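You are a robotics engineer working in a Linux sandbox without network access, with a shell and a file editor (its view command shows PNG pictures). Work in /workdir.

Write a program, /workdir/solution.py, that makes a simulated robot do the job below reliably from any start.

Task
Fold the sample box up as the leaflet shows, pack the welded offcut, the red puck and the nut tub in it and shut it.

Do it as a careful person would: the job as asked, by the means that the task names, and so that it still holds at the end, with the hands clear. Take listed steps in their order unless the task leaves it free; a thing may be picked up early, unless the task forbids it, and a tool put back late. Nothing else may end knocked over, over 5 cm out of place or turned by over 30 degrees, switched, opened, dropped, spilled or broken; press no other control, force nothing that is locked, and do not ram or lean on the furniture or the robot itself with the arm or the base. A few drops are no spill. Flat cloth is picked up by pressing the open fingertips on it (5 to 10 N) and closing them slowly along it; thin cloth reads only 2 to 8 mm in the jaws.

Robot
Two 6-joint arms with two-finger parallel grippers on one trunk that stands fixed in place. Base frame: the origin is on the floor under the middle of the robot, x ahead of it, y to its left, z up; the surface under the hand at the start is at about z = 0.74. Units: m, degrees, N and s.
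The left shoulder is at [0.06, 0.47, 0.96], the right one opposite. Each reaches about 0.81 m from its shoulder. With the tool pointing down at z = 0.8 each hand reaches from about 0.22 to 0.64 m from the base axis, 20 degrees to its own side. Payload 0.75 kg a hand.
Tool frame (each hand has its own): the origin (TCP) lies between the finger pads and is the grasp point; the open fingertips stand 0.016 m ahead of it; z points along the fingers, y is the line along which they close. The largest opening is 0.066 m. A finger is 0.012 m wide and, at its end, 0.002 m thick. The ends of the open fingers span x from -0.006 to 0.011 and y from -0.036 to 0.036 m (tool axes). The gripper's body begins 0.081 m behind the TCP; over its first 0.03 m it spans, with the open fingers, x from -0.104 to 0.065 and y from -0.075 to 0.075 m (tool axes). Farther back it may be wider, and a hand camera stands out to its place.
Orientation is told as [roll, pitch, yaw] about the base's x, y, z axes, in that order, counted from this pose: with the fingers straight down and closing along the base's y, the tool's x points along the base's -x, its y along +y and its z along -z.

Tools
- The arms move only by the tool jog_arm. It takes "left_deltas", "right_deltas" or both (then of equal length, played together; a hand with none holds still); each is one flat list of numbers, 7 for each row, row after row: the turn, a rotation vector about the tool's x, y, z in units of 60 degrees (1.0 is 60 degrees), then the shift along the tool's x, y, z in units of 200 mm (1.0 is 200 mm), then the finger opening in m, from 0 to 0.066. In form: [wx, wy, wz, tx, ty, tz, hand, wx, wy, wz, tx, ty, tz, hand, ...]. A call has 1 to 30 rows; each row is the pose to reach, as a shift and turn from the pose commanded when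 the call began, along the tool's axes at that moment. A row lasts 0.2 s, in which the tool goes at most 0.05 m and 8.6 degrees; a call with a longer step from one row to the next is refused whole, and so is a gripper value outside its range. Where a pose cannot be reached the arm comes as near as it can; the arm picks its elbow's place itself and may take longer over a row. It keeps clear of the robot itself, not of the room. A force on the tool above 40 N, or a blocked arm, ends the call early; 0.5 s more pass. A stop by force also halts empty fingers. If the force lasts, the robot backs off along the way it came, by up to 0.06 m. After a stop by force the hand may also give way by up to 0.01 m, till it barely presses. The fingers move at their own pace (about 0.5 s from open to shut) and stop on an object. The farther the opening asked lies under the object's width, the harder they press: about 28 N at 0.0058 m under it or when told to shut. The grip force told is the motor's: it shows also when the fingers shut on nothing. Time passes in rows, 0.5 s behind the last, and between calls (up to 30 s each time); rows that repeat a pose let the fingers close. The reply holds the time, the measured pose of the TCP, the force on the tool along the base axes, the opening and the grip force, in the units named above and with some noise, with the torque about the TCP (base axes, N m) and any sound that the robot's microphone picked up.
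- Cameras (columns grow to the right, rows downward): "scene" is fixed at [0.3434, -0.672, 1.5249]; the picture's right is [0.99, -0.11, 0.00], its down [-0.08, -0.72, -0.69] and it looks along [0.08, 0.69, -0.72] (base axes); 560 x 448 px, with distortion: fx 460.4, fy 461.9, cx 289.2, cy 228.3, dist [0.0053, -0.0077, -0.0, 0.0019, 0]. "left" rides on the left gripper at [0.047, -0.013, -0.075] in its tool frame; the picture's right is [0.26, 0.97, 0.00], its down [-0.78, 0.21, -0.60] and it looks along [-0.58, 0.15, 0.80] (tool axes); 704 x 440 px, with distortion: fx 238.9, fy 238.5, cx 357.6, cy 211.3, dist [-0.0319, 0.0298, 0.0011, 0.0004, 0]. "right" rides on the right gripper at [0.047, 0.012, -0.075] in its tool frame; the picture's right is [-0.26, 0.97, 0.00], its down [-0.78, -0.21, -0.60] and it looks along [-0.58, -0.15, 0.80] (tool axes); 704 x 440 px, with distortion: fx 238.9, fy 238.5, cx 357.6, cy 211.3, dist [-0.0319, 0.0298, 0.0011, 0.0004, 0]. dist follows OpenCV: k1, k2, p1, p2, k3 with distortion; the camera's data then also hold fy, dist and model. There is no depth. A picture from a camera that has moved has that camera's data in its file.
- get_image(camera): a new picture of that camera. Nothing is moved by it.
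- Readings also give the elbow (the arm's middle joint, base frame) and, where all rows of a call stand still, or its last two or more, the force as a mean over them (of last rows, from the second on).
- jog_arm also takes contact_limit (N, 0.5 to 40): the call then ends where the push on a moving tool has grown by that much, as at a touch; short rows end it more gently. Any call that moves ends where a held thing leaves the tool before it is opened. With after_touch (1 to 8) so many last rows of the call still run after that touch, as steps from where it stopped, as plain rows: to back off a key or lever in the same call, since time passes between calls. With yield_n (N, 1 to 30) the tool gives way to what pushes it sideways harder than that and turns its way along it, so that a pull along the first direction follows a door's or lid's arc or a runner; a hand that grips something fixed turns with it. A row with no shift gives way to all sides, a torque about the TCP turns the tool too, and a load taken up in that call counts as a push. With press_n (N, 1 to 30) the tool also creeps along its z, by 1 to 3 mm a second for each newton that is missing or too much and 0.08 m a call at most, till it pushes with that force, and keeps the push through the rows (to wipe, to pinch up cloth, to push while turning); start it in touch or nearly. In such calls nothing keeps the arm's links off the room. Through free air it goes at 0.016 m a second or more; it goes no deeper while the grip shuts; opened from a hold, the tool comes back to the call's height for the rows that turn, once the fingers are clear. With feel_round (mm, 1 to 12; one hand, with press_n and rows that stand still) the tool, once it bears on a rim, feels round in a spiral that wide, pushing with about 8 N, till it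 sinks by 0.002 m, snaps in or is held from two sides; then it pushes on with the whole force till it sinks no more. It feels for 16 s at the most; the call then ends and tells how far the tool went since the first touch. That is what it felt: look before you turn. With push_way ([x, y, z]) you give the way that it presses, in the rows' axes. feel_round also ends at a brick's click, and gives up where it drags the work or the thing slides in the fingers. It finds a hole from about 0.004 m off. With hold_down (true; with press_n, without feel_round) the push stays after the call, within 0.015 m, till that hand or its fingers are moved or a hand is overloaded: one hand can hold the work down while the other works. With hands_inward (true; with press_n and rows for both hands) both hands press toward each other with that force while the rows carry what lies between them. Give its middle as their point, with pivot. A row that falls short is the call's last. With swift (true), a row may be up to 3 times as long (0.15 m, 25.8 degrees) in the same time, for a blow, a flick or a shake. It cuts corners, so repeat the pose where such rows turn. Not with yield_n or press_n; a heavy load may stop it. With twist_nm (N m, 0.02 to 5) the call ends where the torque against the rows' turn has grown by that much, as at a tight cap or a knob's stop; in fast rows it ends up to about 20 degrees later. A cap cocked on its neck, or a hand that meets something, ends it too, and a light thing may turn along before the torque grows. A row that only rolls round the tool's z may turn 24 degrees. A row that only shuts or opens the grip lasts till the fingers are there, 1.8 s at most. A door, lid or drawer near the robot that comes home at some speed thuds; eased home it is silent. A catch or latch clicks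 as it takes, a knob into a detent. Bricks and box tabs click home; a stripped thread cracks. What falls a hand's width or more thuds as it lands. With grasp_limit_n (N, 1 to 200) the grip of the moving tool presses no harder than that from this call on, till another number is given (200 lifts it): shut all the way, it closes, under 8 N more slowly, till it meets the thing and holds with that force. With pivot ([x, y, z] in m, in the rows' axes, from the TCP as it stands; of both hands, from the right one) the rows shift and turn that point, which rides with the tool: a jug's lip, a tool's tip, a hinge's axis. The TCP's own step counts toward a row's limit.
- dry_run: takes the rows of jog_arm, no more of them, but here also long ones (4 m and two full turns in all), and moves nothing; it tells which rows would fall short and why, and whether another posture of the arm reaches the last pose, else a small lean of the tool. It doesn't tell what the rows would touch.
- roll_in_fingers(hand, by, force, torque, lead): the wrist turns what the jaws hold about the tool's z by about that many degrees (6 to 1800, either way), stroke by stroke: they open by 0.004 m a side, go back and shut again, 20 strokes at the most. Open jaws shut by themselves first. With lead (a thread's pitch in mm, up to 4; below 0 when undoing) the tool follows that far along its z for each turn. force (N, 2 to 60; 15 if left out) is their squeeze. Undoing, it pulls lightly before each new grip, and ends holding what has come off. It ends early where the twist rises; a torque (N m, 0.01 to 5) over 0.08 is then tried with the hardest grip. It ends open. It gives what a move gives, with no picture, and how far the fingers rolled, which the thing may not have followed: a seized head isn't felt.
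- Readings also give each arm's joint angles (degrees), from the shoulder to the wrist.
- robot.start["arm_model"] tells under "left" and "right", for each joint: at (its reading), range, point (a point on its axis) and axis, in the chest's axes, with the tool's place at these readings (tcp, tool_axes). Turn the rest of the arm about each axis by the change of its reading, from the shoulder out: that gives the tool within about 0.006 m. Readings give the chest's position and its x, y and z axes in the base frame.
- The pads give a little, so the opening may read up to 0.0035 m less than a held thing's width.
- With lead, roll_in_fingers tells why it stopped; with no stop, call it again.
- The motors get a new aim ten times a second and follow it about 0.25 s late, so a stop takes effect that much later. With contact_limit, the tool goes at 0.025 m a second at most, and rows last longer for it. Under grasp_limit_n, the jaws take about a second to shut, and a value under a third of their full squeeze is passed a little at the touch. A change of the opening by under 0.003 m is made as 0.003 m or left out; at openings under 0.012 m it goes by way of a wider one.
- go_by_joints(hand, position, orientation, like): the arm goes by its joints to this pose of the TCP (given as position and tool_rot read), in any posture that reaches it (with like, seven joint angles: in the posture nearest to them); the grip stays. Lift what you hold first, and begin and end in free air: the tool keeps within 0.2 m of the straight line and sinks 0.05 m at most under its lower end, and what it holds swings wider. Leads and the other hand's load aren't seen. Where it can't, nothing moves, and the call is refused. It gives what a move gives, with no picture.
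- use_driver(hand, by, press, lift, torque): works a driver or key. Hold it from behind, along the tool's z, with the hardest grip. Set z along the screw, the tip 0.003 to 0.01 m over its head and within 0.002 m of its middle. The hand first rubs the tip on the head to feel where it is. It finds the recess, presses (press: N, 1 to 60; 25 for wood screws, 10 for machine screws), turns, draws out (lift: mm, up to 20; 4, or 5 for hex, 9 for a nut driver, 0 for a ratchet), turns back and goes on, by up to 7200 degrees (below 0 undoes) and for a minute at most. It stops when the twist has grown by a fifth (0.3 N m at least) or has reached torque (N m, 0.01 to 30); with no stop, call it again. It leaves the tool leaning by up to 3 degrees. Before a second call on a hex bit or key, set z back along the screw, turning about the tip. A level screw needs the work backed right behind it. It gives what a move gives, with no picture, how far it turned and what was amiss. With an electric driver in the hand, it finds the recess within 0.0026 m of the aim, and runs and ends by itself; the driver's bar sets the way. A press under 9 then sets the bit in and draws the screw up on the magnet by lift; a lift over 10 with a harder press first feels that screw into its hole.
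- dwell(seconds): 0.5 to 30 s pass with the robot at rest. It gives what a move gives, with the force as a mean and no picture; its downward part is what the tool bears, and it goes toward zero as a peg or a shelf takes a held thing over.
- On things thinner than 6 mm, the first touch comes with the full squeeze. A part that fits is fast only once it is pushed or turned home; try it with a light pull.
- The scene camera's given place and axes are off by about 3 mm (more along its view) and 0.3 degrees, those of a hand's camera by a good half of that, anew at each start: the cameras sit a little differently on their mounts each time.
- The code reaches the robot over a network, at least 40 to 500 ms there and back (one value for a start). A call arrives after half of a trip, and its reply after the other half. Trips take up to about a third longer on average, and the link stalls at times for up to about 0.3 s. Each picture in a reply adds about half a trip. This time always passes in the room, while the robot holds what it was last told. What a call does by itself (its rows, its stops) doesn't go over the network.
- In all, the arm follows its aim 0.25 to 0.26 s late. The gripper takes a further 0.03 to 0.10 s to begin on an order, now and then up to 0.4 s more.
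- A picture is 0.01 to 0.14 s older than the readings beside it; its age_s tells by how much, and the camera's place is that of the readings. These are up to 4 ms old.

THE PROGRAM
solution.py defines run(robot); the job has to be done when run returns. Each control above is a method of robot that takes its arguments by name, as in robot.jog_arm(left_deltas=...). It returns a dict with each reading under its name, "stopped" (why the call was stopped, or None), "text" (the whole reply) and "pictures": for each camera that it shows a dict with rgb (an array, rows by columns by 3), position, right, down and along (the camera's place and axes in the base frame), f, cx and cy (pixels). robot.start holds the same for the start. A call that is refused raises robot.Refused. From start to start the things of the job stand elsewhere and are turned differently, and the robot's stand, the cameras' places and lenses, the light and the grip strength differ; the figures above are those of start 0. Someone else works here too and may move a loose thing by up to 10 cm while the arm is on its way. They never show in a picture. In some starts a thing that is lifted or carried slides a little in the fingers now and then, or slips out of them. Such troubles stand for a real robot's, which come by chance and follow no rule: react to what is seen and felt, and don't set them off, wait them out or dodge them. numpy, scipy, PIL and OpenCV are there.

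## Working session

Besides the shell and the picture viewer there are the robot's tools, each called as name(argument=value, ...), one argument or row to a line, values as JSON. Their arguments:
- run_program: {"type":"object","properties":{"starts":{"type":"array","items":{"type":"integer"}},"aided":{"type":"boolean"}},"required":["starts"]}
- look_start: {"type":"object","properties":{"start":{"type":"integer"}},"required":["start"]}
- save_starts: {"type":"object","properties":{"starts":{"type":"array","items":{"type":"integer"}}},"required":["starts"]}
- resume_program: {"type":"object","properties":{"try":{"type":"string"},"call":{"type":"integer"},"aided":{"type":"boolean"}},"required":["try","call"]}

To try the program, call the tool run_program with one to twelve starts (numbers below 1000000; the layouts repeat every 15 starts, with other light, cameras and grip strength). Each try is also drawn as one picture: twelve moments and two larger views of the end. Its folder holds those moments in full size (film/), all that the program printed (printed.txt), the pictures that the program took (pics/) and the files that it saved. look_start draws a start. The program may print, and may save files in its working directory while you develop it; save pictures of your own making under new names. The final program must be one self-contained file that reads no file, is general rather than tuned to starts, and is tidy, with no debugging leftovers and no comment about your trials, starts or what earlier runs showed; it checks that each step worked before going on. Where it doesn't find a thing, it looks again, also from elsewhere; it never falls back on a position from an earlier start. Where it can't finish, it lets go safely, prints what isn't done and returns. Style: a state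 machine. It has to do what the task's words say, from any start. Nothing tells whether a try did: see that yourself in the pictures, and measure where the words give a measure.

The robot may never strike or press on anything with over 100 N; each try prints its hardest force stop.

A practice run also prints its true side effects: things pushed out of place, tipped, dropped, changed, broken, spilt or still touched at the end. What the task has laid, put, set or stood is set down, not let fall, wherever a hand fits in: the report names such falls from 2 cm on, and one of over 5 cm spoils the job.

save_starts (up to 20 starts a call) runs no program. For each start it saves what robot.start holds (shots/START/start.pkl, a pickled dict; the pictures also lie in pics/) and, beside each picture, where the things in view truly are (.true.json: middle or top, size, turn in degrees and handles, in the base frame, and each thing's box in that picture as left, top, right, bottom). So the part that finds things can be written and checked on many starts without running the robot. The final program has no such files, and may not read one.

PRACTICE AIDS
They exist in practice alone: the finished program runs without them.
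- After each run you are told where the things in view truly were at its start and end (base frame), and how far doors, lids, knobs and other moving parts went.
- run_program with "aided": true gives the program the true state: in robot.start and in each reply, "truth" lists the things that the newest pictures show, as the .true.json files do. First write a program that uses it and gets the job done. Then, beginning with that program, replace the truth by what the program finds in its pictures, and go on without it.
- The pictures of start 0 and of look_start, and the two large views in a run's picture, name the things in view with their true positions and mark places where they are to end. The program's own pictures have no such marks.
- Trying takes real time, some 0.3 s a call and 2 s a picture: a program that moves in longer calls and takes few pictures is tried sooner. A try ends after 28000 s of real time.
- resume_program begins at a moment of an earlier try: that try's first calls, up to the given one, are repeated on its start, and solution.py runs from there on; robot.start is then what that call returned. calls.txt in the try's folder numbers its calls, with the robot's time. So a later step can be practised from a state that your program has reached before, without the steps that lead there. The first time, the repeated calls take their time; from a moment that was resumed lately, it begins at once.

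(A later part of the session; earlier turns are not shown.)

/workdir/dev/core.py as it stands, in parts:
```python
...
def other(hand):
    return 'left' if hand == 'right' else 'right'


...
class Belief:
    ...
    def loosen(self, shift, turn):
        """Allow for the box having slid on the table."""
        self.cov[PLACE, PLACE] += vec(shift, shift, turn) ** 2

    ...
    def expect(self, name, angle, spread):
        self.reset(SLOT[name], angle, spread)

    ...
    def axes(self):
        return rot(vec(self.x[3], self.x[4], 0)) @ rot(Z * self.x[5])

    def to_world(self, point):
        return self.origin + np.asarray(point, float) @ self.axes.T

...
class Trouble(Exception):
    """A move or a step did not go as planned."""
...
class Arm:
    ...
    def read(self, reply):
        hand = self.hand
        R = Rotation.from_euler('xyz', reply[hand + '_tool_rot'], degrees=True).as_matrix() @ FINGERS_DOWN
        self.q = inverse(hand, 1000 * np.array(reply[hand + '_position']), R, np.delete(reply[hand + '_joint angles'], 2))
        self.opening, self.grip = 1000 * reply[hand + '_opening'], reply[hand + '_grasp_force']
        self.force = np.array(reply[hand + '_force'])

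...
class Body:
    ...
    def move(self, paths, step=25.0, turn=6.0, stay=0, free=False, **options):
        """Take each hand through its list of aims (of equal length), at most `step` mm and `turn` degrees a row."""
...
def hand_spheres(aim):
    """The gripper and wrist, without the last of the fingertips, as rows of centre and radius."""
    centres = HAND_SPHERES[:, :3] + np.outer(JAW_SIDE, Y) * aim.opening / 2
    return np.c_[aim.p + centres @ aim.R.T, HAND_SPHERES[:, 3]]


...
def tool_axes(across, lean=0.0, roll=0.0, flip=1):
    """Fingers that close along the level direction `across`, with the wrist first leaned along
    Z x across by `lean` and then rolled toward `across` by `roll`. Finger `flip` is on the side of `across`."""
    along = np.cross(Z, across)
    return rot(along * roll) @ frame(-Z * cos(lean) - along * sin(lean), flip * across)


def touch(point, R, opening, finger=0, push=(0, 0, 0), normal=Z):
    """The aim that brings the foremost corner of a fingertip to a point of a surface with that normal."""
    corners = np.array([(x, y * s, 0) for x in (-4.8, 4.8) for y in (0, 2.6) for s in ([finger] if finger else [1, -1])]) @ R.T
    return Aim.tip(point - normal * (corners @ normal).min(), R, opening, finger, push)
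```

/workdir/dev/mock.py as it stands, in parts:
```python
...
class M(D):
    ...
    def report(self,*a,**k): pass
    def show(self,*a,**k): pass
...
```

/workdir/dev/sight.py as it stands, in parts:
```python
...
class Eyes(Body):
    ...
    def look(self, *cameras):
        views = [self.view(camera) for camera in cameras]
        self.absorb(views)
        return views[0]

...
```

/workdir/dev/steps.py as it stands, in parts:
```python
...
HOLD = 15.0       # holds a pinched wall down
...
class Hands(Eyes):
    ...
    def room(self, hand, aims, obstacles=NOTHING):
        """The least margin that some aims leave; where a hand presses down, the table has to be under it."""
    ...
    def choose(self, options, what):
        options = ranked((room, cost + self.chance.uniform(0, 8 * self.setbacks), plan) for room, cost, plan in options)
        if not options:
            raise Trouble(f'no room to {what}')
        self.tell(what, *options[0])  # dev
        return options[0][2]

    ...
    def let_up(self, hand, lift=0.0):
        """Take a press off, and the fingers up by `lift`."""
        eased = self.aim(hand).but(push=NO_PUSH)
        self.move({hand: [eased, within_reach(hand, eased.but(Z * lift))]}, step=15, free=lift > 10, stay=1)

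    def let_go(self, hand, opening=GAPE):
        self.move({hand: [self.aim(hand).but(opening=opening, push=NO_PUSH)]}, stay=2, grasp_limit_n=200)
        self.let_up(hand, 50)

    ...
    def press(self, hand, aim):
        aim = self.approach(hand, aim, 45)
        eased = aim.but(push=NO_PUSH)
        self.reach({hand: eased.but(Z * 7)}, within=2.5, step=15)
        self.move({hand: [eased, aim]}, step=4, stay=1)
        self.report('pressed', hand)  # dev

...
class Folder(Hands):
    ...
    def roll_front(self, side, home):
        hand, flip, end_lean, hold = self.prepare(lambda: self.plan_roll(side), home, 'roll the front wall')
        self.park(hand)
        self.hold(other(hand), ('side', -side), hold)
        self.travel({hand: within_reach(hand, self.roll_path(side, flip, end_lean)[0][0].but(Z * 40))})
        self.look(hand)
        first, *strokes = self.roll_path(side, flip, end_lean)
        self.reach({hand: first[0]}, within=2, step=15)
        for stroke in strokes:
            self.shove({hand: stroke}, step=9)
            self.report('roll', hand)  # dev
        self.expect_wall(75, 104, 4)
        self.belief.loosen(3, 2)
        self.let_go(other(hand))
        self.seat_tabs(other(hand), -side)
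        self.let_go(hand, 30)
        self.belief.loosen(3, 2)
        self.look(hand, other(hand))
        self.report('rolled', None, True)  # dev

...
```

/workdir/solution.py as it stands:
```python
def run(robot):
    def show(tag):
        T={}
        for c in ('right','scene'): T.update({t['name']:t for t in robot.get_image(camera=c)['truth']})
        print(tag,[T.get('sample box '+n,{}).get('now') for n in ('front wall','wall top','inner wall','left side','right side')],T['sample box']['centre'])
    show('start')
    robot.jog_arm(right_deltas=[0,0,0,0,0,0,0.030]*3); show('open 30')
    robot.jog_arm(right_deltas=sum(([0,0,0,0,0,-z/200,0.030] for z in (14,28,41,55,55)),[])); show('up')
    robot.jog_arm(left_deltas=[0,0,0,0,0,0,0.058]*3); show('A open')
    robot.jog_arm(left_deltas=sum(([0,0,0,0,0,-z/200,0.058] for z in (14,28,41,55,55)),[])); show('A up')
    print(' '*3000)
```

```bash
cd /workdir/dev; cat sight.py; cat mock.py
```

```text
from core import *

# ---------------------------------------------------------------- finding things by their outlines


def morph(mask, operation, size):
    return cv2.morphologyEx(mask.astype(np.uint8), operation, cv2.getStructuringElement(cv2.MORPH_ELLIPSE, (size, size))) > 0


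def blobs(mask, least):
    """The columns and rows of each connected part of a mask that has at least so many pixels, the largest first."""
    _, labels, stats, _ = cv2.connectedComponentsWithStats(mask.astype(np.uint8))
    areas = stats[:, cv2.CC_STAT_AREA]
    return [np.argwhere(labels == number)[:, ::-1] for number in np.argsort(-areas) if number and areas[number] >= least]


def robot_pixels(view):
    """The dark parts of a picture that reach in from its border."""
    labels = cv2.connectedComponents(morph(is_gripper(view.rgb), cv2.MORPH_CLOSE, 3).astype(np.uint8))[1]
    return morph(np.isin(labels, np.setdiff1d(np.r_[labels[0], labels[-1], labels[:, 0], labels[:, -1]], 0)), cv2.MORPH_DILATE, 5)


def evidence(view, colour):
    """For each pixel: 1 where it has a colour, -1 where it has another, and 0 where the robot or a label may hide it."""
    smooth = cv2.blur(view.rgb, (3, 3))
    own = colour(smooth)
    against = is_green(smooth) | ~(is_colourless(smooth) | morph(own, cv2.MORPH_DILATE, 5)) if colour in (is_red, is_yellow) else True
    return np.where(robot_pixels(view), 0, np.where(own, 1, -1 * against)).astype(np.float32)


def posed(points, pose):
    return points @ rot(Z * pose[3]).T + pose[:3]


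def silhouette(view, solids, pose):
    mask = np.zeros(view.rgb.shape[:2], np.uint8)
    for points in solids:
        corners = (16 * view.project(posed(points, pose))).clip(-1e5, 1e5).astype(np.int32)
        cv2.fillConvexPoly(mask, cv2.convexHull(corners), 1, shift=4)
    return mask


def climb(score, x, steps, halvings):
    """Pattern search for the x with the highest score."""
    x = np.array(x, float)
    top = score(x)
    for halving in range(halvings):
        moves = np.r_[steps, -steps] / 2 ** halving
        for _ in range(12):
            scores = [score(x + move) for move in moves]
            if max(scores) <= top:
                break
            x, top = x + moves[np.argmax(scores)], max(scores)
    return x, top


def match(view, values, solids, starts, steps):
    """The pose (x, y, z, heading) at which some solids cover the evidence best, and how sure that is, up to 1."""
    def score(pose):
        mask = silhouette(view, solids, pose)
        return cv2.mean(values, mask)[0] * cv2.countNonZero(mask)
    pose, _ = max((climb(score, start, steps, 1) for start in starts), key=lambda found: found[1])
    pose, top = climb(score, pose, steps / 2, 3)
    mask = silhouette(view, solids, pose)
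    area = cv2.countNonZero(mask) + 1
    rim = morph(mask, cv2.MORPH_DILATE, 2 * int(2 + np.sqrt(area) / 12) + 1) & ~morph(mask, cv2.MORPH_DILATE, 3)
    return pose, top / area - (values[rim] > 0).sum() / (rim.sum() + 1)


def in_work_area(point):
    return 170 < point[0] < 740 and abs(point[1]) < 560


def seek_box(view, angles):
    """The pose that best explains the largest patch of card in a view, or None."""
    values = evidence(view, is_card)
    solids = [np.c_[PANELS[name].outline, np.full(len(PANELS[name].outline), CARD)] @ R.T + t
              for name, (R, t) in place_panels(angles).items()]
    middle = np.concatenate(solids).mean(0)
    for pixels in blobs(morph(values > 0, cv2.MORPH_OPEN, 3), 800):
        spot = view.on_level([pixels.mean(0)], TABLE + middle[2])[0]
        if in_work_area(spot):
            starts = [(*(spot - rot(Z * heading) @ middle)[:2], TABLE, heading) for heading in range(0, 360, 30)]
            return match(view, values, solids, starts, np.diag([16.0, 16, 0, 10])[[0, 1, 3]])[0]
    return None


def disc(radius, *levels):
    return np.array([(radius * cos(a), radius * sin(a), z) for a in range(0, 360, 15) for z in levels])


def block(*spans):
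    return np.array(list(itertools.product(*spans)), float)


class Item:
    """A thing to pack. Its pose is the place of its foot and the heading of its length; the fingers take it by its width."""

    def __init__(self, name, colour, solids, sure):
        self.name, self.colour, self.solids, self.sure = name, colour, solids, sure
        self.length, self.width, self.height = np.concatenate(solids).max(0) * [2, 2, 1]
        self.round = len(solids) == 1
        self.pose = None   # while it stands on the table
        self.seat = None   # its pose in the box's axes, once it is packed

    def fit(self, view, pose, values=None):
        """The pose near a given one at which a view shows the item, and how sure that is (1 is sure enough)."""
        starts = [pose + vec(0, 0, 0, turn) for turn in ((0,) if self.round else range(0, 180, 30))]
        steps = np.diag([4.0, 4, 0, 10])[[0, 1] if self.round else [0, 1, 3]]
        pose, quality = match(view, evidence(view, self.colour) if values is None else values, self.solids, starts, steps)
        return pose, quality / self.sure

    def seek(self, view, level):
        """The places in a view where the item may be, standing at a level, each with how sure that is."""
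        values = evidence(view, self.colour)
        mask = values > 0 if self.round else morph(values > 0, cv2.MORPH_OPEN, 3)
        for pixels in blobs(morph(mask, cv2.MORPH_CLOSE, 5), 25)[:12]:
            pose = vec(*view.on_level([pixels.mean(0)], level + 0.7 * self.height)[0, :2], level, 0)
            area = cv2.contourArea(cv2.convexHull(pixels.astype(np.int32)))
            around = view.colours(view.project(posed(disc(48, 0), pose)))
            if in_work_area(pose) and 0.35 < area / (silhouette(view, self.solids, pose).sum() + 1) < 2.5 \
                    and (self.round or (is_green(around) | is_card(around)).mean() > 0.6):
                yield self.fit(view, pose, values)

    def spheres(self, pose):
        centres = block((12 - self.length / 2, self.length / 2 - 12), (12 - self.width / 2, self.width / 2 - 12), (11, self.height - 11))
        return np.c_[posed(centres, pose), np.full(len(centres), 11.0 if self.round else 13.0)]


def things_to_pack():
    channel = [block((-25, 25), (-20, 20), (0, 3))] + [block((-25, 25), (17 * s, 20 * s), (0, 22)) for s in (1, -1)]
    return [Item('welded offcut', is_colourless, channel, 0.4),
            Item('red puck', is_red, [disc(20, 0, 20)], 0.4),
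            Item('nut tub', is_yellow, [disc(21, 21, 26)], 0.25)]


class Table:
    """The outline of the table's top, and of the leaflet that stands on it, from some views."""

    def __init__(self, views):
        cells = np.stack(np.meshgrid(np.arange(150, 900, 5.0), np.arange(-750, 750, 5.0), TABLE, indexing='ij'), -1)[:, :, 0]
        green, white = np.zeros((2, *cells.shape[:2]), bool)
        for view in views:
            colours = view.colours(view.project(cells)) * ((cells - view.eye) @ view.axes[:, 2] > 50)[..., None]
            green |= morph(is_green(colours), cv2.MORPH_OPEN, 3)
            white |= is_colourless(colours) & (colours.min(-1) > 110)

        def patches(mask, least):
            return [cells[pixels[:, 1], pixels[:, 0], :2].astype(np.float32) for pixels in blobs(mask, least)]
        if not patches(green, 300):
            raise Trouble('the table is not to be seen')
        self.outline = cv2.convexHull(np.concatenate(patches(green, 300)))
        within = np.reshape([self.margin(cell) > 25 for cell in cells.reshape(-1, 3)], green.shape)
        sheets = patches(morph(morph(white & ~green, cv2.MORPH_CLOSE, 7), cv2.MORPH_OPEN, 7) & within, 300)
        self.leaflet = cv2.convexHull(sheets[0] if sheets else np.float32([(900, 0)]))
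        corners = self.leaflet[:, 0]
        foot = [a + (b - a) * share for a, b in zip(corners, np.roll(corners, -1, 0)) for share in shares(np.linalg.norm(b - a) / 20)]
        self.obstacles = np.array([(x + 12 + 0.2 * z, y, TABLE + z, 16) for x, y in foot if x < 720 for z in range(8, 190, 28)]).reshape(-1, 4)

    def margin(self, point):
        """How far within the table's edge a point lies."""
        return cv2.pointPolygonTest(self.outline, (float(point[0]), float(point[1])), True)

    def is_free(self, point, room=0):
        """Whether a point lies on the table, so far from its edge and from the leaflet."""
        return self.margin(point) > room and cv2.pointPolygonTest(self.leaflet, (float(point[0]), float(point[1])), True) < -room


class Eyes(Body):
    """Keeps track of where the box and the things to pack are."""

    def __init__(self, robot):
        super().__init__(robot)
        self.items, self.table = things_to_pack(), None
        self.belief.mount = {hand: calibrate_mount(hand, robot.start['pictures'][hand], OPEN) for hand in HANDS}

    def absorb(self, views, name=None, guesses=()):
        """Bring the belief up to date with some views; a crease's angle is sought from each of the guesses."""
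        trials = []
        for doubt in (0, 1):
            trial = self.belief.copy()
            trial.loosen(12 * doubt, 4 * doubt)
            trial.doubt(5 * doubt)
            if name:
                trial.guess(views, name, guesses)
            fitting, sought = np.sum([[len(panels) for panels in trial.absorb(view)] for view in views], 0)
            trials.append(((fitting + 3) / (sought + 4) - 0.05 * doubt, trial))
            if trials[-1][0] > 0.7:
                break
        share, trial = max(trials, key=lambda entry: entry[0])
        self.saw(views, trial, [entry[0] for entry in trials])  # dev
        if share < 0.45:
            raise Trouble('the box does not look as it should')
        self.belief.adopt(trial)
        for view in views:
            self.belief.seat(view)

    def look(self, *cameras):
        views = [self.view(camera) for camera in cameras]
        self.absorb(views)
        return views[0]

    def find_box(self, views):
        """Find the box anywhere in some views, with its creases about as they were. Returns whether it was found."""
        starts = [(self.belief.x[PLACE], views[0])]
        for view in views:
            pose = seek_box(view, self.belief.angles)
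            if pose is not None:
                starts += [(pose[[0, 1, 3]], view), (vec(*posed(vec(0, 90, 0), pose)[:2], pose[3] + 180), view)]
        trials = []
        for place, first in starts:
            trial = self.belief.copy()
            trial.reset(PLACE, place, [20, 20, 6])
            counts = [[len(panels) for panels in trial.absorb(view)] for view in [first] + [view for view in views if view is not first]]
            trials.append((*np.sum(counts, 0), trial))
        fitting, sought, trial = max(trials, key=lambda entry: entry[0])
        self.saw(views, trial, [fitting, sought])  # dev
        if fitting < 0.5 * sought + 30:
            return False
        self.belief.adopt(trial)
        for view in views:
            self.belief.seat(view)
        return True

    def find_creases(self, views):
        """Seek anew the angle of each crease whose panel the views do not show where it should be."""
        for name in HINGES:
            if self.belief.support(views, name, self.belief.angle(name)) < 0.55:
                self.belief.guess(views, name, [self.belief.angle(name), *range(0, 100, 16)])
        self.absorb(views)

    def find_items(self, views, items):
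        """Find things on the table or in the box. Returns those that are not to be seen."""
        missing = []
        for item in sorted(items, key=lambda item: not item.round):
            others = [self.whereabouts(thing) for thing in self.items if thing is not item and thing.round and thing not in missing
                      and self.whereabouts(thing) is not None and not item.round]
            sightings = [(pose, sure) for view in views for pose, sure in item.seek(view, TABLE)
                         if sure > 1 and self.table.is_free(pose) and all(np.linalg.norm((pose - place)[:2]) > 30 for place in others)]
            if not sightings:
                missing.append(item)
                continue
            votes = [sure + sum(more for place, more in sightings if np.linalg.norm((pose - place)[:2]) < 20) for pose, sure in sightings]
            self.note(item, sightings[np.argmax(votes)][0])
        return missing

    def note(self, item, pose):
        """Remember where an item stands: on the table, or in the box."""
        spot = self.belief.to_box(pose[:3])
        if abs(spot[0]) < 84 and abs(spot[1]) < 59:
            item.pose, item.seat = None, vec(*spot[:2], CARD, pose[3] - self.belief.x[5])
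        else:
            item.pose, item.seat = vec(*pose[:2], TABLE, pose[3]), None

    def in_box(self, seat):
        return vec(*self.belief.to_world(seat[:3]), seat[3] + self.belief.x[5])

    def whereabouts(self, item):
        return item.pose if item.seat is None else self.in_box(item.seat)
"""kinematic stand-in: no physics; the belief's expectations are taken as true"""
import sys,pickle,time,json; sys.path.insert(0,'/workdir/dev')
from aid import *
class R0:
    class Refused(Exception): pass
    def __init__(s,k): s.start=pickle.load(open(f'/workdir/shots/{k}/start.pkl','rb'))
class M(D):
    t=0; rows=0
    def call(self,control,**kw):
        self.n+=1
        if control=='jog_arm':
            self.now+=0.9+0.2*max(len(v)//7 for k,v in kw.items() if k.endswith('deltas'))
            for a in self.arms.values(): a.q=a.resting.copy(); a.opening=max(a.aimed_opening,1.8) if not 31<a.aimed_opening<35 else a.aimed_opening+7
            g=gap_between(*[hand_spheres(self.actual(h)) for h in HANDS])
            if g<3: print('!! hands gap',round(g),self.n)
        return {'stopped':None}
    def view(self,c): self.now+=.3
    def absorb(self,views,name=None,guesses=()):
        if name:
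            g=list(guesses); v={'front ear':-6 if g[0]<0 else 74,'back ear':-6 if g[0]<0 else 92}.get(kind(name)) if len(g) in (5,7) and g[1]-g[0]==14 else None
            self.belief.expect(name,v if v is not None else {'back':44,'lid':min(max(g),92)}.get(name,max(g)-5),1)
    def seat_tabs(self,*a): self.clicks=2; D.seat_tabs(self,*a)
    def sight(self,item,hand,pose): self.note(item,pose); return pose
    def slippage(self,*a): return np.zeros(3)
    def report(self,*a,**k): pass
    def show(self,*a,**k): pass
    def save(self,*a): pass
    def enter(self,state):
        if state=='recover': print('   FAIL'); raise StopIteration
        if self.loud: D.enter(self,state)
    def report_items(self): pass
    def tell(self,what,room,cost,plan):
        if self.loud: D.tell(self,what,room,cost,plan)
        else:
            P=self.__dict__.setdefault('seen',[None]); at=I(self.belief.x[PLACE])
            if what!='move the box': print((f' @{at}' if at!=P[0] else ''),what.replace(' the ','_').replace(' ',''),f'{room:.0f}',end=';'); P[0]=at
            elif room<10: print(f' carry {room:.0f}',end=';')
    def find_everything(self):
        k=self.k; self.overview(*LOOKOUTS[0])
        self.belief.reset(PLACE,np.load('/workdir/dev/true_start_pose.npy')[k],[3,3,1])
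        st=self.robot.start; V=[View(st['pictures'][c]) for c in ('scene',*HANDS)]
        self.table=Table(V); T={}
        for c in ('scene',*HANDS): T.update({t['name']:t for t in json.load(open(f'/workdir/shots/{k}/pics/000_{c}.true.json'))['things']})
        for it in self.items:
            t=T.get(it.name,dict(centre=[.4,.31],yaw=0)); it.pose=vec(*(1000*np.array(t['centre'][:2])),TABLE,t['yaw'])
        self.take_stock(); print(k,'edge',[round(400-self.table.margin((400,y))) for y in (-100,100)],'leaf',round(self.table.leaflet[:,0,0].min()),end=' ')
if __name__=='__main__':
    ks=[int(a) for a in sys.argv[1:]]
    for k in ks:
        M.k=k; M.loud=len(ks)==1; t=time.process_time(); b=M(R0(k))
        try: b.run()
        except StopIteration: pass
        print(f'   t={b.now:.0f} n={b.n} cpu={time.process_time()-t:.0f}')
```

```bash
cd /workdir; cat w.sh p.sh; ls runs | tail -30 | tr '\n' ' '; echo; cat runs/047_start13/solution.py | head -40; cat runs/047_start13/printed.txt | grep -v '^ *$' | cut -c1-200 | head -30; cat runs/048_start13/solution.py | head -40;  cat runs/048_start13/printed.txt | grep -v '^ *$' | cut -c1-200 | head -30
```

```text
#!/bin/bash
# write a dev solution.py: ./w.sh "args of go after robot"
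cat > /workdir/solution.py <<X
import sys; sys.path.insert(0,'/workdir/dev')
from aid import *
def run(robot): go(robot,$1)
X
#!/bin/bash
# print the printed.txt of the newest N runs
for d in $(ls -d runs/* | tail -${1:-1}); do echo "== $d"; grep -v '^ *$' $d/printed.txt | cut -c1-${2:-230}; done
049_start13 050_start13 051_start13 052_start13 053_start13 054_start13 055_start13 056_start13 057_start13 058_start13 059_start13 060_start13 061_start13 062_start15 062_start16 062_start19 062_start21 062_start22 062_start26 063_start13 064_start13 065_start13 066_start13 066_start17 066_start20 068_start13 068_start17 068_start20 069_start13 070_start13 
import sys; sys.path.insert(0,'/workdir/dev')
from aid import *
from steps import *
class D(Dev,Hands): pass
def run(robot):
    try: job(robot)
    except Trouble as e: print('TROUBLE',e)
    print(' '*3000)
FE,BE,SN,SF,WN,WF,FF,BF=('front ear',-1),('back ear',-1),('side',-1),('side',1),('wing',-1),('wing',1),('front ear',1),('back ear',1)
from roll import *
def job(robot):
    b=D(robot); b.load('046_start13/state_315.pkl'); B=b.belief
    hand,holder,s='right','left',-1
    a=b.aim(hand)
    b.move({hand:[a]},stay=2); b.report('hold',hand); print(b.last['text'])
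    for o in (9,12,15,20,30):
        b.move({hand:[a.but(opening=o)]},stay=3); b.report(f'open {o}',hand); print([l for l in b.last['text'].split('\n') if 'ound' in l or 'click' in l])
    b.save()
[316] hold: front=90 top=70 inner=110 S+=89 FE+=90 W+=8 S-=88 FE-=90 box[414  15 742   9] |r e[ 1 -1  0] o8.3 F[14 17 -7]
time: 540.2
left_position: [0.4916, 0.0648, 0.764]
left_tool_rot: [-0.3, -29.5, -84.4]
left_force: [-2.1, 0.7, 13.0]
left_mean force: [-1.31, 0.64, 11.91]
left_wrist_torque: [0.01, -0.05, 0.09]
left_opening: 0.0019
left_grasp_force: 31.8
left_joint angles: [36.0, 51.2, 0.0, 71.8, 33.8, 41.8, -71.1]
left_elbow: [0.279, 0.311, 1.101]
right_position: [0.3704, -0.0394, 0.761]
right_tool_rot: [1.0, 12.5, -167.9]
right_force: [12.2, 19.1, -6.9]
right_mean force: [11.68, 19.37, -7.11]
right_wrist_torque: [-0.15, -0.08, 0.14]
right_opening: 0.0083
right_grasp_force: 31.8
right_joint angles: [57.9, 45.6, 0.0, 79.3, -13.1, 47.8, -126.0]
right_elbow: [0.1961, -0.2529, 1.1271]
right joints allow a turn about the tool's z of: [300.0, -50.0]
chest position: [-0.0002, -0.0002, 0.9599]
chest axes: [[1.0, 0.0, 0.0001], [0.0, 1.0, -0.0001], [-0.0001, 0.0001, 1.0]]
[317] open 9: |r e[-1 -3 -1] o9.1 F[10 14 -4]
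[]
[318] open 12: inner=107 |r e[-2 -4 -1] o12.4 F[ 8 10 -5]
[]
[319] open 15: |r e[-2 -4 -1] o15.4 F[ 6  7 -4]
[]
[320] open 20: |r e[-1 -5  0] o20.3 F[ 7  8 -5]
import sys; sys.path.insert(0,'/workdir/dev')
from aid import *
from steps import *
class D(Dev,Hands): pass
def run(robot):
    try: job(robot)
    except Trouble as e: print('TROUBLE',e)
    print(' '*3000)
FE,BE,SN,SF,WN,WF,FF,BF=('front ear',-1),('back ear',-1),('side',-1),('side',1),('wing',-1),('wing',1),('front ear',1),('back ear',1)
from roll import *
def job(robot):
    b=D(robot); b.load('047_start13/state_321.pkl'); B=b.belief
    hand,holder,s='right','left',-1
    def show(t): A=b.true_angles(); print('     ',t,[A.get(k) for k in ('front','top','inner')],b.arms[hand].force)
    b.let_up(hand,55); b.let_go(holder); b.park(holder)
    for k,v in {'front':90,'top':72,'inner':107,FE:90,FF:90,SN:88,SF:88}.items(): B.expect(k,v,2)
    B.loosen(3,2); b.look(hand); b.report('look',hand,True)
    R=tool_axes(B.axes@-Y,-10,8,1)
    b.reach({hand:touch(B.to_world(vec(-20,-54,70)),R,0)},grasp_limit_n=200); b.look(hand); b.report('look',hand,True); show('')
    a=touch(B.to_world(vec(-20,-54,42)),R,0)
    b.reach({hand:a.but(Z*6)})
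    for f in (8,15,22,28):
        b.move({hand:[a.but(push=-Z*f)]},step=4,stay=2); b.report(f'press {f}',hand); show(f)
    b.let_up(hand,40); show('up'); b.look(hand); b.save()
[326] look: front=90 top=71 inner=107 S+=89 S-=88 FE-=90 W-=9 box[411  13 741   9] |r e[2 3 5] o30.4 F[ 3  4 -6]
[329] look: |r e[ 0  0 -1] o0.0 F[-11 -11   1]
       [89.6, 71.4, 107.0] [ -9.1 -13.    0.6]
[333] press 8: top=79 inner=100 |r e[-2  0 -1] o0.0 F[ 3  4 10]
      8 [89.4, 79.0, 99.7] [2.5 4.1 9.7]
   SOUND 334 heard: click, click
   !! 334 {'heard': 'click, click'}
[334] press 15: |r e[-2 -2 -1] o0.0 F[-6 -6 11]
      15 [89.2, 80.8, 97.9] [-4.9 -6.7 11.3]
[335] press 22: box[411  13 746   9] |r e[-2 -3 -1] o0.0 F[-2 -4 18]
      22 [89.2, 80.8, 97.9] [-1.1 -3.9 18. ]
[336] press 28: top=82 inner=97 |r e[-2 -4 -1] o0.0 F[-1 -2 23]
      28 [89.2, 81.7, 97.1] [-1.  -2.4 23.2]
      up [89.2, 82.0, 96.8] [-1.2  0.6 -8. ]
   saved 338
```

```bash
cd /workdir; cat solution.py; for r in 069 070; do echo == $r; grep -v '^ *$' runs/${r}_start13/printed.txt | cut -c1-170 | head -60; done; ls runs/069_start13 runs/070_start13 | head -60 | tr '\n' ' '
```

```text
def run(robot):
    def show(tag):
        T={}
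        for c in ('right','scene'): T.update({t['name']:t for t in robot.get_image(camera=c)['truth']})
        print(tag,[T.get('sample box '+n,{}).get('now') for n in ('front wall','wall top','inner wall','left side','right side')],T['sample box']['centre'])
    show('start')
    robot.jog_arm(right_deltas=[0,0,0,0,0,0,0.030]*3); show('open 30')
    robot.jog_arm(right_deltas=sum(([0,0,0,0,0,-z/200,0.030] for z in (14,28,41,55,55)),[])); show('up')
    robot.jog_arm(left_deltas=[0,0,0,0,0,0,0.058]*3); show('A open')
    robot.jog_arm(left_deltas=sum(([0,0,0,0,0,-z/200,0.058] for z in (14,28,41,55,55)),[])); show('A up')
    print(' '*3000)
== 069
== roll_front_wall n=318 t=582 cpu=1
  > move the box room 29: r side -1 [-84 -35 6][0 0 -10]
[323] pinched: S-=90 box[395 4 742 12] |r e[0 0 0] o2
[327] carried: S-=73 box[412 -18 742 -15] |r e[1 1 4] o58
  > bend the front room 27: l side -1 [-84 35 10][0 -8 -6]  1.0 [0 -66 6][-2 5 -8]
[332] pinched: S-=90 |l e[-1 -2 1] o2
[336] pressed: |r e[1 0 -1] o0
[337] swung: front=51 FE-=87 box[406 -40 787 -14] |l e[0 0 -1] o2 |r e[1 0 -1] o0
[343] bent: front=9 S-=73 FE-=78 box[412 -19 742 -14]
  > move the box room 28: l side -1 [-84 35 6][0 0 -10]
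[349] pinched: S-=89 |l e[-1 -1 1] o2
[353] carried: S-=73 box[416 12 742 8] |l e[1 -2 5] o58
  > roll the front wall room 22: r 1 -10 [84 35 8][0 -5 -9]
[357] pinched: S+=90 |l e[4 -1 3] o2
[364] roll: front=17 box[420 17 741 8] |r e[4 -13 -3] o0
[365] roll: front=43 top=10 inner=9 FE+=86 box[422 23 741 7] |r e[7 4 8] o0
[366] roll: front=82 inner=6 FE+=89 FE-=86 |r e[-8 5 -3] o0
[367] roll: front=88 top=6 |r e[-1 3 1] o30
[368] roll: FE-=92 |r e[2 -2 0] o66
[369] roll: front=92 top=15 inner=11 FE+=102 |r e[3 -4 0] o66
[370] roll: top=35 FE+=112 FE-=100 |r e[3 0 2] o66
[371] roll: inner=26 FE+=115 |r e[4 -1 4] o66
[372] roll: top=46 inner=30 FE+=110 S-=81 |r e[-3 2 -2] o48
[373] roll: top=61 |r e[-4 4 1] o46
[374] roll: inner=34 FE+=114 |r e[-3 4 6] o42
[375] roll: FE+=90 |r e[2 8 5] o66
[376] roll: front=86 top=67 FE-=93 |r e[-1 5 6] o66
[377] roll: front=89 FE-=97 |r e[-2 5 5] o66
[378] roll: front=83 top=72 S-=84 FE-=90 |r e[-2 4 5] o66
[379] roll: top=88 S-=89 |r e[-1 -2 -4] o41
[380] roll: top=92 |r e[0 1 1] o34
[381] roll: front=88 top=98 inner=37 |r e[1 3 2] o30
[382] roll: inner=44 |r e[2 3 4] o28
[383] roll: inner=57 |r e[3 1 2] o28
[384] roll: |r e[4 4 3] o25
[385] roll: top=70 inner=110 box[423 18 742 9] |r e[4 1 4] o8
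  > press the tabs in room 22: [50 -54 44][1 -7 -7]
[391] pressed: box[424 12 742 9] |l e[-11 12 -27] o0
       front=89.9 top=71.3 inner=108.9 [39 -41 17] [-40 -58 10]
       front=89.8 top=72.0 inner=108.2 [38 -41 16] [-40 -60 10]
       front=89.8 top=72.5 inner=107.7 [38 -41 15] [-41 -60 10]
roll_front_wall: the tabs have not clicked in
== give_up n=395 t=718 cpu=5
Not done: roll front wall, and what follows it.
== 070
start [90.0, 69.8, 110.3, 87.5, 89.7] [0.42, 0.014, 0.741]
open 30 [88.3, 71.8, 94.9, 87.3, 89.6] [0.42, 0.014, 0.742]
up [52.3, 49.8, 56.8, 73.7, 89.2] [0.421, 0.013, 0.741]
A open [52.0, 49.8, 56.8, 73.5, 70.8] [0.414, 0.014, 0.741]
A up [51.9, 49.8, 56.7, 73.4, 70.7] [0.408, 0.017, 0.742]
runs/069_start13: calls.txt film film.png look_321.jpg look_327.jpg look_330.jpg look_334.jpg look_342.jpg look_343.jpg look_346.jpg look_353.jpg look_355.jpg look_360.jpg look_389.jpg pics printed.txt solution.py state_318.pkl state_395.pkl  runs/070_start13: calls.txt film film.png pics printed.txt solution.py 
```

```bash
cd /workdir/dev; python3 - <<'E'
s=open('steps.py').read()
a=s.index("        self.expect_wall(75, 104, 4)")
s=s[:a]+'''        self.seat_tabs(hand)
        self.let_go(other(hand))
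        self.belief.loosen(3, 2)
        self.look(hand, other(hand))
        self.report('rolled', None, True)  # dev

    def expect_wall(self, top, inner, spread):
        for name in ('front', ('side', 1), ('side', -1), ('front ear', 1), ('front ear', -1)):
            self.belief.expect(name, 89, spread / 2)
        self.belief.expect('top', top, spread)
        self.belief.expect('inner', inner, spread)

    def ease_pinch(self, hand):
        """Let the inner wall come back so slowly that its tabs catch in the mouths of their slots."""
        pinched = self.aim(hand)
        self.move({hand: [pinched]}, stay=4, grasp_limit_n=2)
        self.show('front', 'top', 'inner')  # dev
        self.move({hand: [pinched.but(opening=opening) for opening in (12, 12, 12, 15, 15, 15, 19, 19, 24, 30)]}, grasp_limit_n=200)
        self.show('front', 'top', 'inner')  # dev
        self.let_up(hand, 55)
        self.expect_wall(72, 106, 3)
        self.belief.loosen(3, 2)
        self.look(hand)

    def plan_seating(self, hand):
        """The ways to press on the double wall with the breadth of the fingertips across it."""
        obstacles = hand_spheres(self.aim(other(hand)))
        for x, lean, roll, flip in itertools.product((0, -25, 25, -45, 45), (0, -8, 8), range(-30, 31, 10), (1, -1)):
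            aim = touch(self.belief.to_world(vec(x, -54, 42)), tool_axes(self.belief.axes[:, 0], lean, roll, flip), 0, push=-Z * HOLD)
            yield self.room(hand, [aim, aim.but(Z * 30)], obstacles), 0.5 * abs(lean) + 0.2 * abs(roll) + 0.05 * abs(x), aim

    def seat_tabs(self, hand):
        """Press on the top of the double wall until its tabs click into their slots."""
        self.ease_pinch(hand)
        self.press(hand, self.choose(self.plan_seating(hand), 'press the tabs in'))
        for force in (20, 26, 31):
            self.show('front', 'top', 'inner')  # dev
            if self.clicks < 2:
                self.move({hand: [self.aim(hand).but(push=-Z * force)]}, stay=2)
        self.let_up(hand, 45)
        if self.clicks < 2:
            raise Trouble('the tabs have not clicked in')
        self.expect_wall(81, 98, 1.5)
'''
open('steps.py','w').write(s)
E
cd ..; ./w.sh "'roll_front_wall','068_start13/state_318.pkl',most=0"
```

```text
(no output)
```

resume_program(
  try="068_start13",
  call=318,
  aided=true,
)

```text
start 13: the program ran to its end; ended at 757 s after 92 calls; force stops 0; side effects: none; picture: runs/071_start13/film.png
truly, at the start (base frame, m): sample box middle [0.418, -0.005, 0.741], turned -11.0 degrees; welded offcut middle [0.452, -0.307, 0.751], turned 140.0 degrees; sample box inside top [0.418, -0.003, 0.743], turned -11.0 degrees; red puck middle [0.405, -0.23, 0.75], turned -86.0 degrees; nut tub middle [0.454, 0.294, 0.753], turned -41.0 degrees; sample box left back ear middle [0.333, 0.091, 0.741], turned to 0.0 degrees (shut 90.0, open 0.0); sample box left lid wing middle [0.357, 0.163, 0.741], turned to 0.0 degrees (shut 90.0, open 0.0); sample box left side middle [0.317, 0.015, 0.741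], turned to 0.0 degrees (shut 90.0, open 0.0); sample box back wall middle [0.433, 0.071, 0.741], turned to -0.0 degrees (shut 90.0, open 0.0); sample box inner wall middle [0.394, -0.124, 0.741], turned to 0.0 degrees (shut 90.0, open 0.0); sample box lid middle [0.447, 0.142, 0.741], turned to -0.0 degrees (shut 90.0, open 0.0); sample box wall top middle [0.398, -0.103, 0.741], turned to -0.0 degrees (shut 90.0, open 0.0); sample box front wall middle [0.402, -0.081, 0.741], turned to -0.0 degrees (shut 90.0, open 0.0); sample box lid flap middle [0.461, 0.209, 0.741], turned to 0.0 degrees (shut 90.0, open 0.0); sample box left front ear middle [0.302, -0.062, 0.741], turned to 0.0 degrees (shut 90.0, open 0.0); sample box right front ear middle [0.503, -0.102, 0.741], turned to -0.0 degrees (shut 90.0, open 0.0)
truly, at the end (base frame, m): sample box middle [0.416, 0.014, 0.741], turned 10.0 degrees; welded offcut middle [0.452, -0.307, 0.751], turned 140.0 degrees; sample box inside top [0.415, 0.015, 0.743], turned 10.0 degrees; red puck middle [0.377, -0.261, 0.75], turned -56.0 degrees; nut tub middle [0.454, 0.294, 0.753], turned -41.0 degrees; sample box lid flap middle [0.376, 0.229, 0.742], turned to 0.0 degrees (shut 90.0, open 0.0); sample box lid middle [0.388, 0.162, 0.742], turned to -0.0 degrees (shut 90.0, open 0.0); sample box left lid wing middle [0.297, 0.147, 0.744], turned to 9.3 degrees (shut 90.0, open 0.0); sample box right lid wing middle [0.479, 0.181, 0.743], turned to 8.0 degrees (shut 90.0, open 0.0); sample box left back ear middle [0.318, 0.074, 0.76], turned to -0.1 degrees (shut 90.0, open 0.0); sample box back wall middle [0.402, 0.09, 0.742], turned to 0.0 degrees (shut 90.0, open 0.0); sample box right back ear middle [0.485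, 0.105, 0.76], turned to -1.0 degrees (shut 90.0, open 0.0); sample box wall top middle [0.426, -0.041, 0.779], turned to 80.9 degrees (shut 90.0, open 0.0); sample box front wall middle [0.426, -0.045, 0.76], turned to 89.2 degrees (shut 90.0, open 0.0); sample box inner wall middle [0.425, -0.038, 0.761], turned to 97.9 degrees (shut 90.0, open 0.0); sample box left side middle [0.332, -0.002, 0.76], turned to 88.1 degrees (shut 90.0, open 0.0)
truly, parts that move: sample box left back ear turns from 90 (shut) to 0 (open) degrees: 0 at the start, -0.1 to 0 on the way, -0.1 at the end; sample box left lid wing turns from 90 (shut) to 0 (open) degrees: 0 at the start, 0 to 9.3 on the way, 9.3 at the end; sample box left side turns from 90 (shut) to 0 (open) degrees: 0 at the start, 0 to 90.1 on the way, 88.1 at the end; sample box back wall turns from 90 (shut) to 0 (open) degrees: -0 at the start, -0.1 to 0.6 on the way, 0 at the end; sample box inner wall turns from 90 (shut) to 0 (open) degrees: 0 at the start, -0.6 to 109.8 on the way, 97.9 at the end; sample box lid turns from 90 (shut) to 0 (open) degrees: -0 at the start, -0.1 to 0.1 on the way, -0 at the end; sample box wall top turns from 90 (shut) to 0 (open) degrees: -0 at the start, -0.6 to 97.3 on the way, 80.9 at the end; sample box front wall turns from 90 (shut) to 0 (open) degrees: -0 at the start, -0 to 92 on the way, 89.2 at the end
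```

```bash
cd /workdir; ./p.sh 1 170 | grep -v 'roll:\|marks' | tail -n +14
```

```text
  > roll the front wall room 21: r 1 -10 [84 35 8][0 -5 -9]
   look 355 0.67 0.88
[357] pinched: S+=88 box[422 10 744 8] |l e[4 -1 3] o2
       front=89.8 top=72.9 inner=107.3 [85 37 7] [-41 -57 8]
       front=89.3 top=77.6 inner=101.0 [84 36 7] [-41 -66 5]
  > press the tabs in room 30: [-45 -54 42][0 0 -10]
[392] pressed: top=80 inner=99 |r e[-1 0 -1] o0
       front=89.2 top=79.8 inner=98.9 [84 35 7] [-46 -54 41]
   !! 393 {'heard': 'click, click'}
       front=89.2 top=80.9 inner=97.9 [84 35 7] [-46 -54 41]
       front=89.2 top=80.9 inner=97.9 [84 35 7] [-46 -54 41]
[398] rolled: box[417 11 741 10]
== fold_back_ears n=398 t=722 cpu=6
  > turn the back ear room 2: r 18 [50 -22 4][0 -2 -10]
[404] pressed: |l e[-1 1 0] o0
   !! 405 stopped in row 16 (left hand): the arm was blocked (hand on something outside); the commanded pose is now the measured one
fold_back_ears: stopped in row 16 (left hand): the arm was blocked (hand on something outside); the commanded pose is now the measured one
== give_up n=405 t=745 cpu=7
Not done: fold back ears, and what follows it.
```

View /workdir/runs/071_start13/film.png

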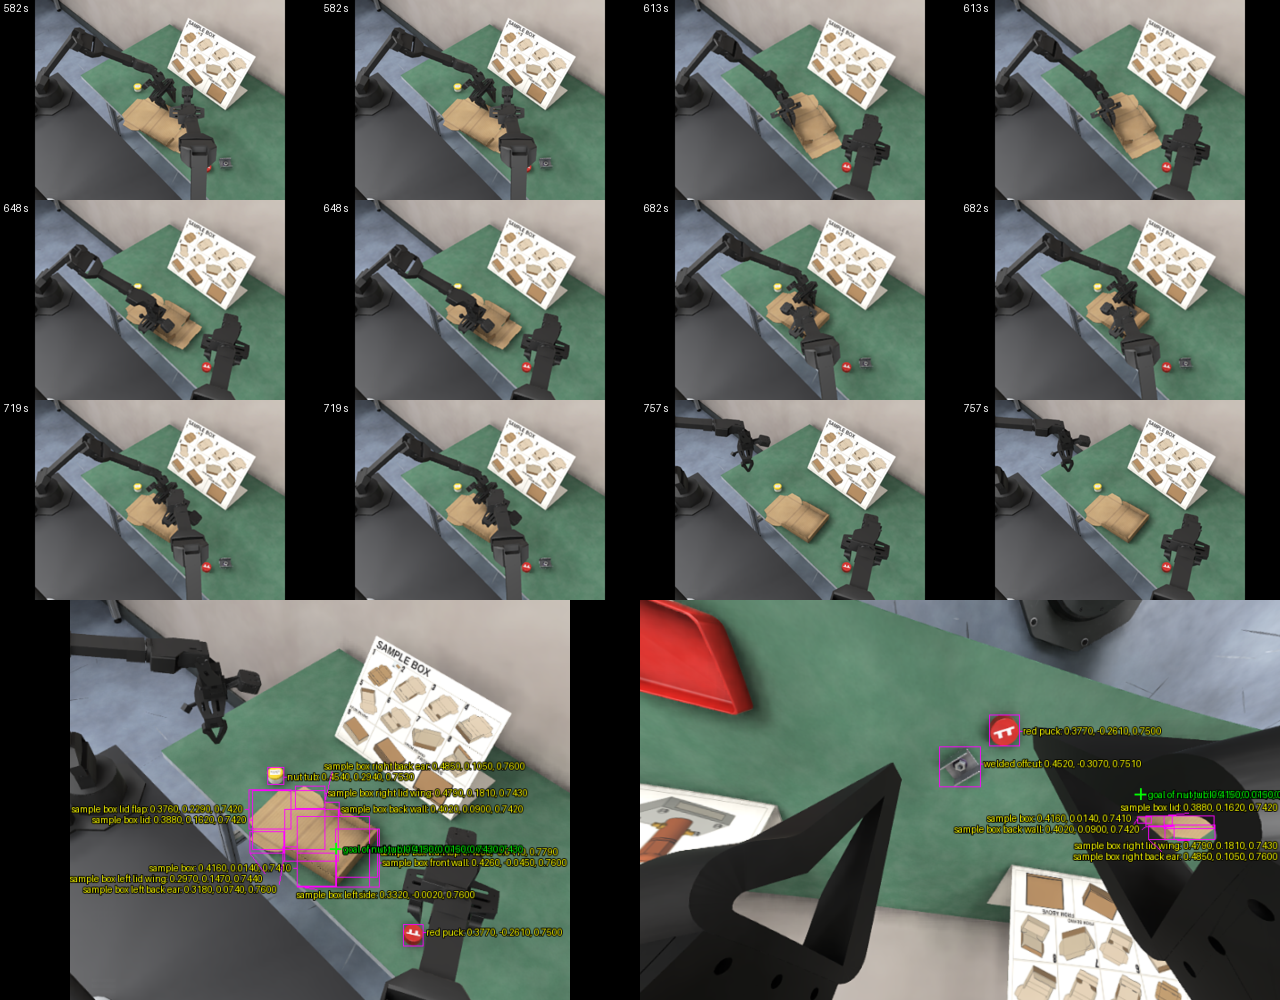

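```bash
cd /workdir; cat dev/why.py; tail -22 runs/071_start13/calls.txt | cut -c1-150; grep -n "def tuck_ear" -A32 dev/steps_v2.py | cut -c1-190
```

```text
from mock import *
def why(b,hand,aim,ob=NOTHING):
    q=inverse(hand,aim.p,aim.R); sp=hand_spheres(aim); c,r=sp[:,:3],sp[:,3]
    g=GAP_WORTH*gaps(sp,ob)
    m={'reach':590-stretch(hand,aim.p,aim.R),'plate':(np.hypot(np.maximum(c[:,0]-177,0),np.maximum(c[:,2]-830,0))-r).min()-18,'table':3*((c[:,2]-r)[12:].min()-TABLE-6),f'obst{g.argmin()}':g.min(),'surr':(GAP_WORTH*gaps(sp,b.surroundings)).min()}
    for j,v in enumerate(DEGREE_WORTH*np.minimum(q-EASY_RANGE[:,0],EASY_RANGE[:,1]-q)): m[f'q{j}({q[j]:.0f})']=v
    k=min(m,key=m.get); return m[k],k
def worst(b,hand,aims,ob=NOTHING):
    v,k=min(why(b,hand,a,ob) for a in aims); return f'{k}:{v:.0f}'
def mk(k,place=None,angles={}):
    M.k=k; M.loud=True; b=M(R0(k)); b.survey(); print()
    if place is not None: b.belief.x[PLACE]=place
    for n,a in angles.items(): b.belief.expect(n,a,1)
    return b
FE,BE,SN,SF,WN,WF,FF,BF=('front ear',-1),('back ear',-1),('side',-1),('side',1),('wing',-1),('wing',1),('front ear',1),('back ear',1)
389 711.8 s jog_arm
390 711.9 s get_image
391 713.2 s jog_arm
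392 715.2 s jog_arm
393 716.5 s jog_arm
394 718.9 s jog_arm
395 720.7 s jog_arm
396 722.5 s jog_arm
397 722.5 s get_image
398 722.7 s get_image
399 728.7 s jog_arm
400 735.8 s jog_arm
401 737.5 s jog_arm
402 737.6 s get_image
403 738.9 s jog_arm
404 741.1 s jog_arm
405 744.7 s jog_arm
406 745.9 s jog_arm
407 747.5 s jog_arm
408 751.0 s jog_arm
409 752.6 s jog_arm
410 756.6 s jog_arm
399:    def tuck_ear(self, name, end):
400-        belief = self.belief
401-        start = belief.angle(name) - 22
402-        hand, lean, pin = best(self.plan_tuck(name, start, end), f'turn the {kind(name)}')
403-        print('   tuck', name, hand, lean, belief.to_box(pin.fingertip()), pin.R[:, 2] @ belief.axes * 10)
404-        self.park(hand)
405-        self.press(other(hand), pin)
406-        self.travel({hand: self.ear_path(hand, name, [start], lean, -1)[0].but(Z * 40)})
407-        self.look(hand)
408-        self.reach({hand: self.ear_path(hand, name, [start], lean, -1)[0]}, within=3, step=15)
409-        for part in np.array_split(np.linspace(start, end, 13)[1:], 3):
410-            self.shove({hand: self.ear_path(hand, name, part, lean, -1)}, step=8)
411-            self.report('pushed', hand)
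412-        self.move({hand: self.ear_path(hand, name, [end], lean, -1)}, stay=1)
413-        self.report('pushed', hand)
414-        back = self.ear_path(hand, name, [end - 50], lean, -1)[0]
415-        self.move({hand: [back, within_reach(hand, back.but(Z * 45))]}, step=12, free=True)
416-        self.let_up(other(hand), 50)
417-        belief.expect(name, 82, 10)
418-        belief.loosen(3, 2)
419-        self.look(hand)
420-        self.report('ear', None, True)
421-
422-    # ---- the lid
423-
424-    def plan_hold(self, hand, s, lid, obstacles):
425-        """The ways in which a hand can hold a side wall down while the lid comes over as far as `lid`."""
426-        now, then = self.box_points(None, ('side', s)), self.box_points({'back': 90, 'lid': lid}, ('side', s))
427-        for y, lean, flip in itertools.product((10, -5, -20), (-55, -45, -35, -25, 25, 35, 45, 55), (1, -1)):
428-            aim = touch(self.belief.to_world(vec(84 * s, y, 21)), tool_axes(self.belief.axes @ X, lean, 0, flip), 0)
429-            yield min(self.room(hand, [aim.but(opening=36)], np.r_[now, obstacles]), self.room(hand, [aim], then)), 0.1 * abs(lean) - 0.3 * y, aim
430-
431-    def hold(self, hand, aim):
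```

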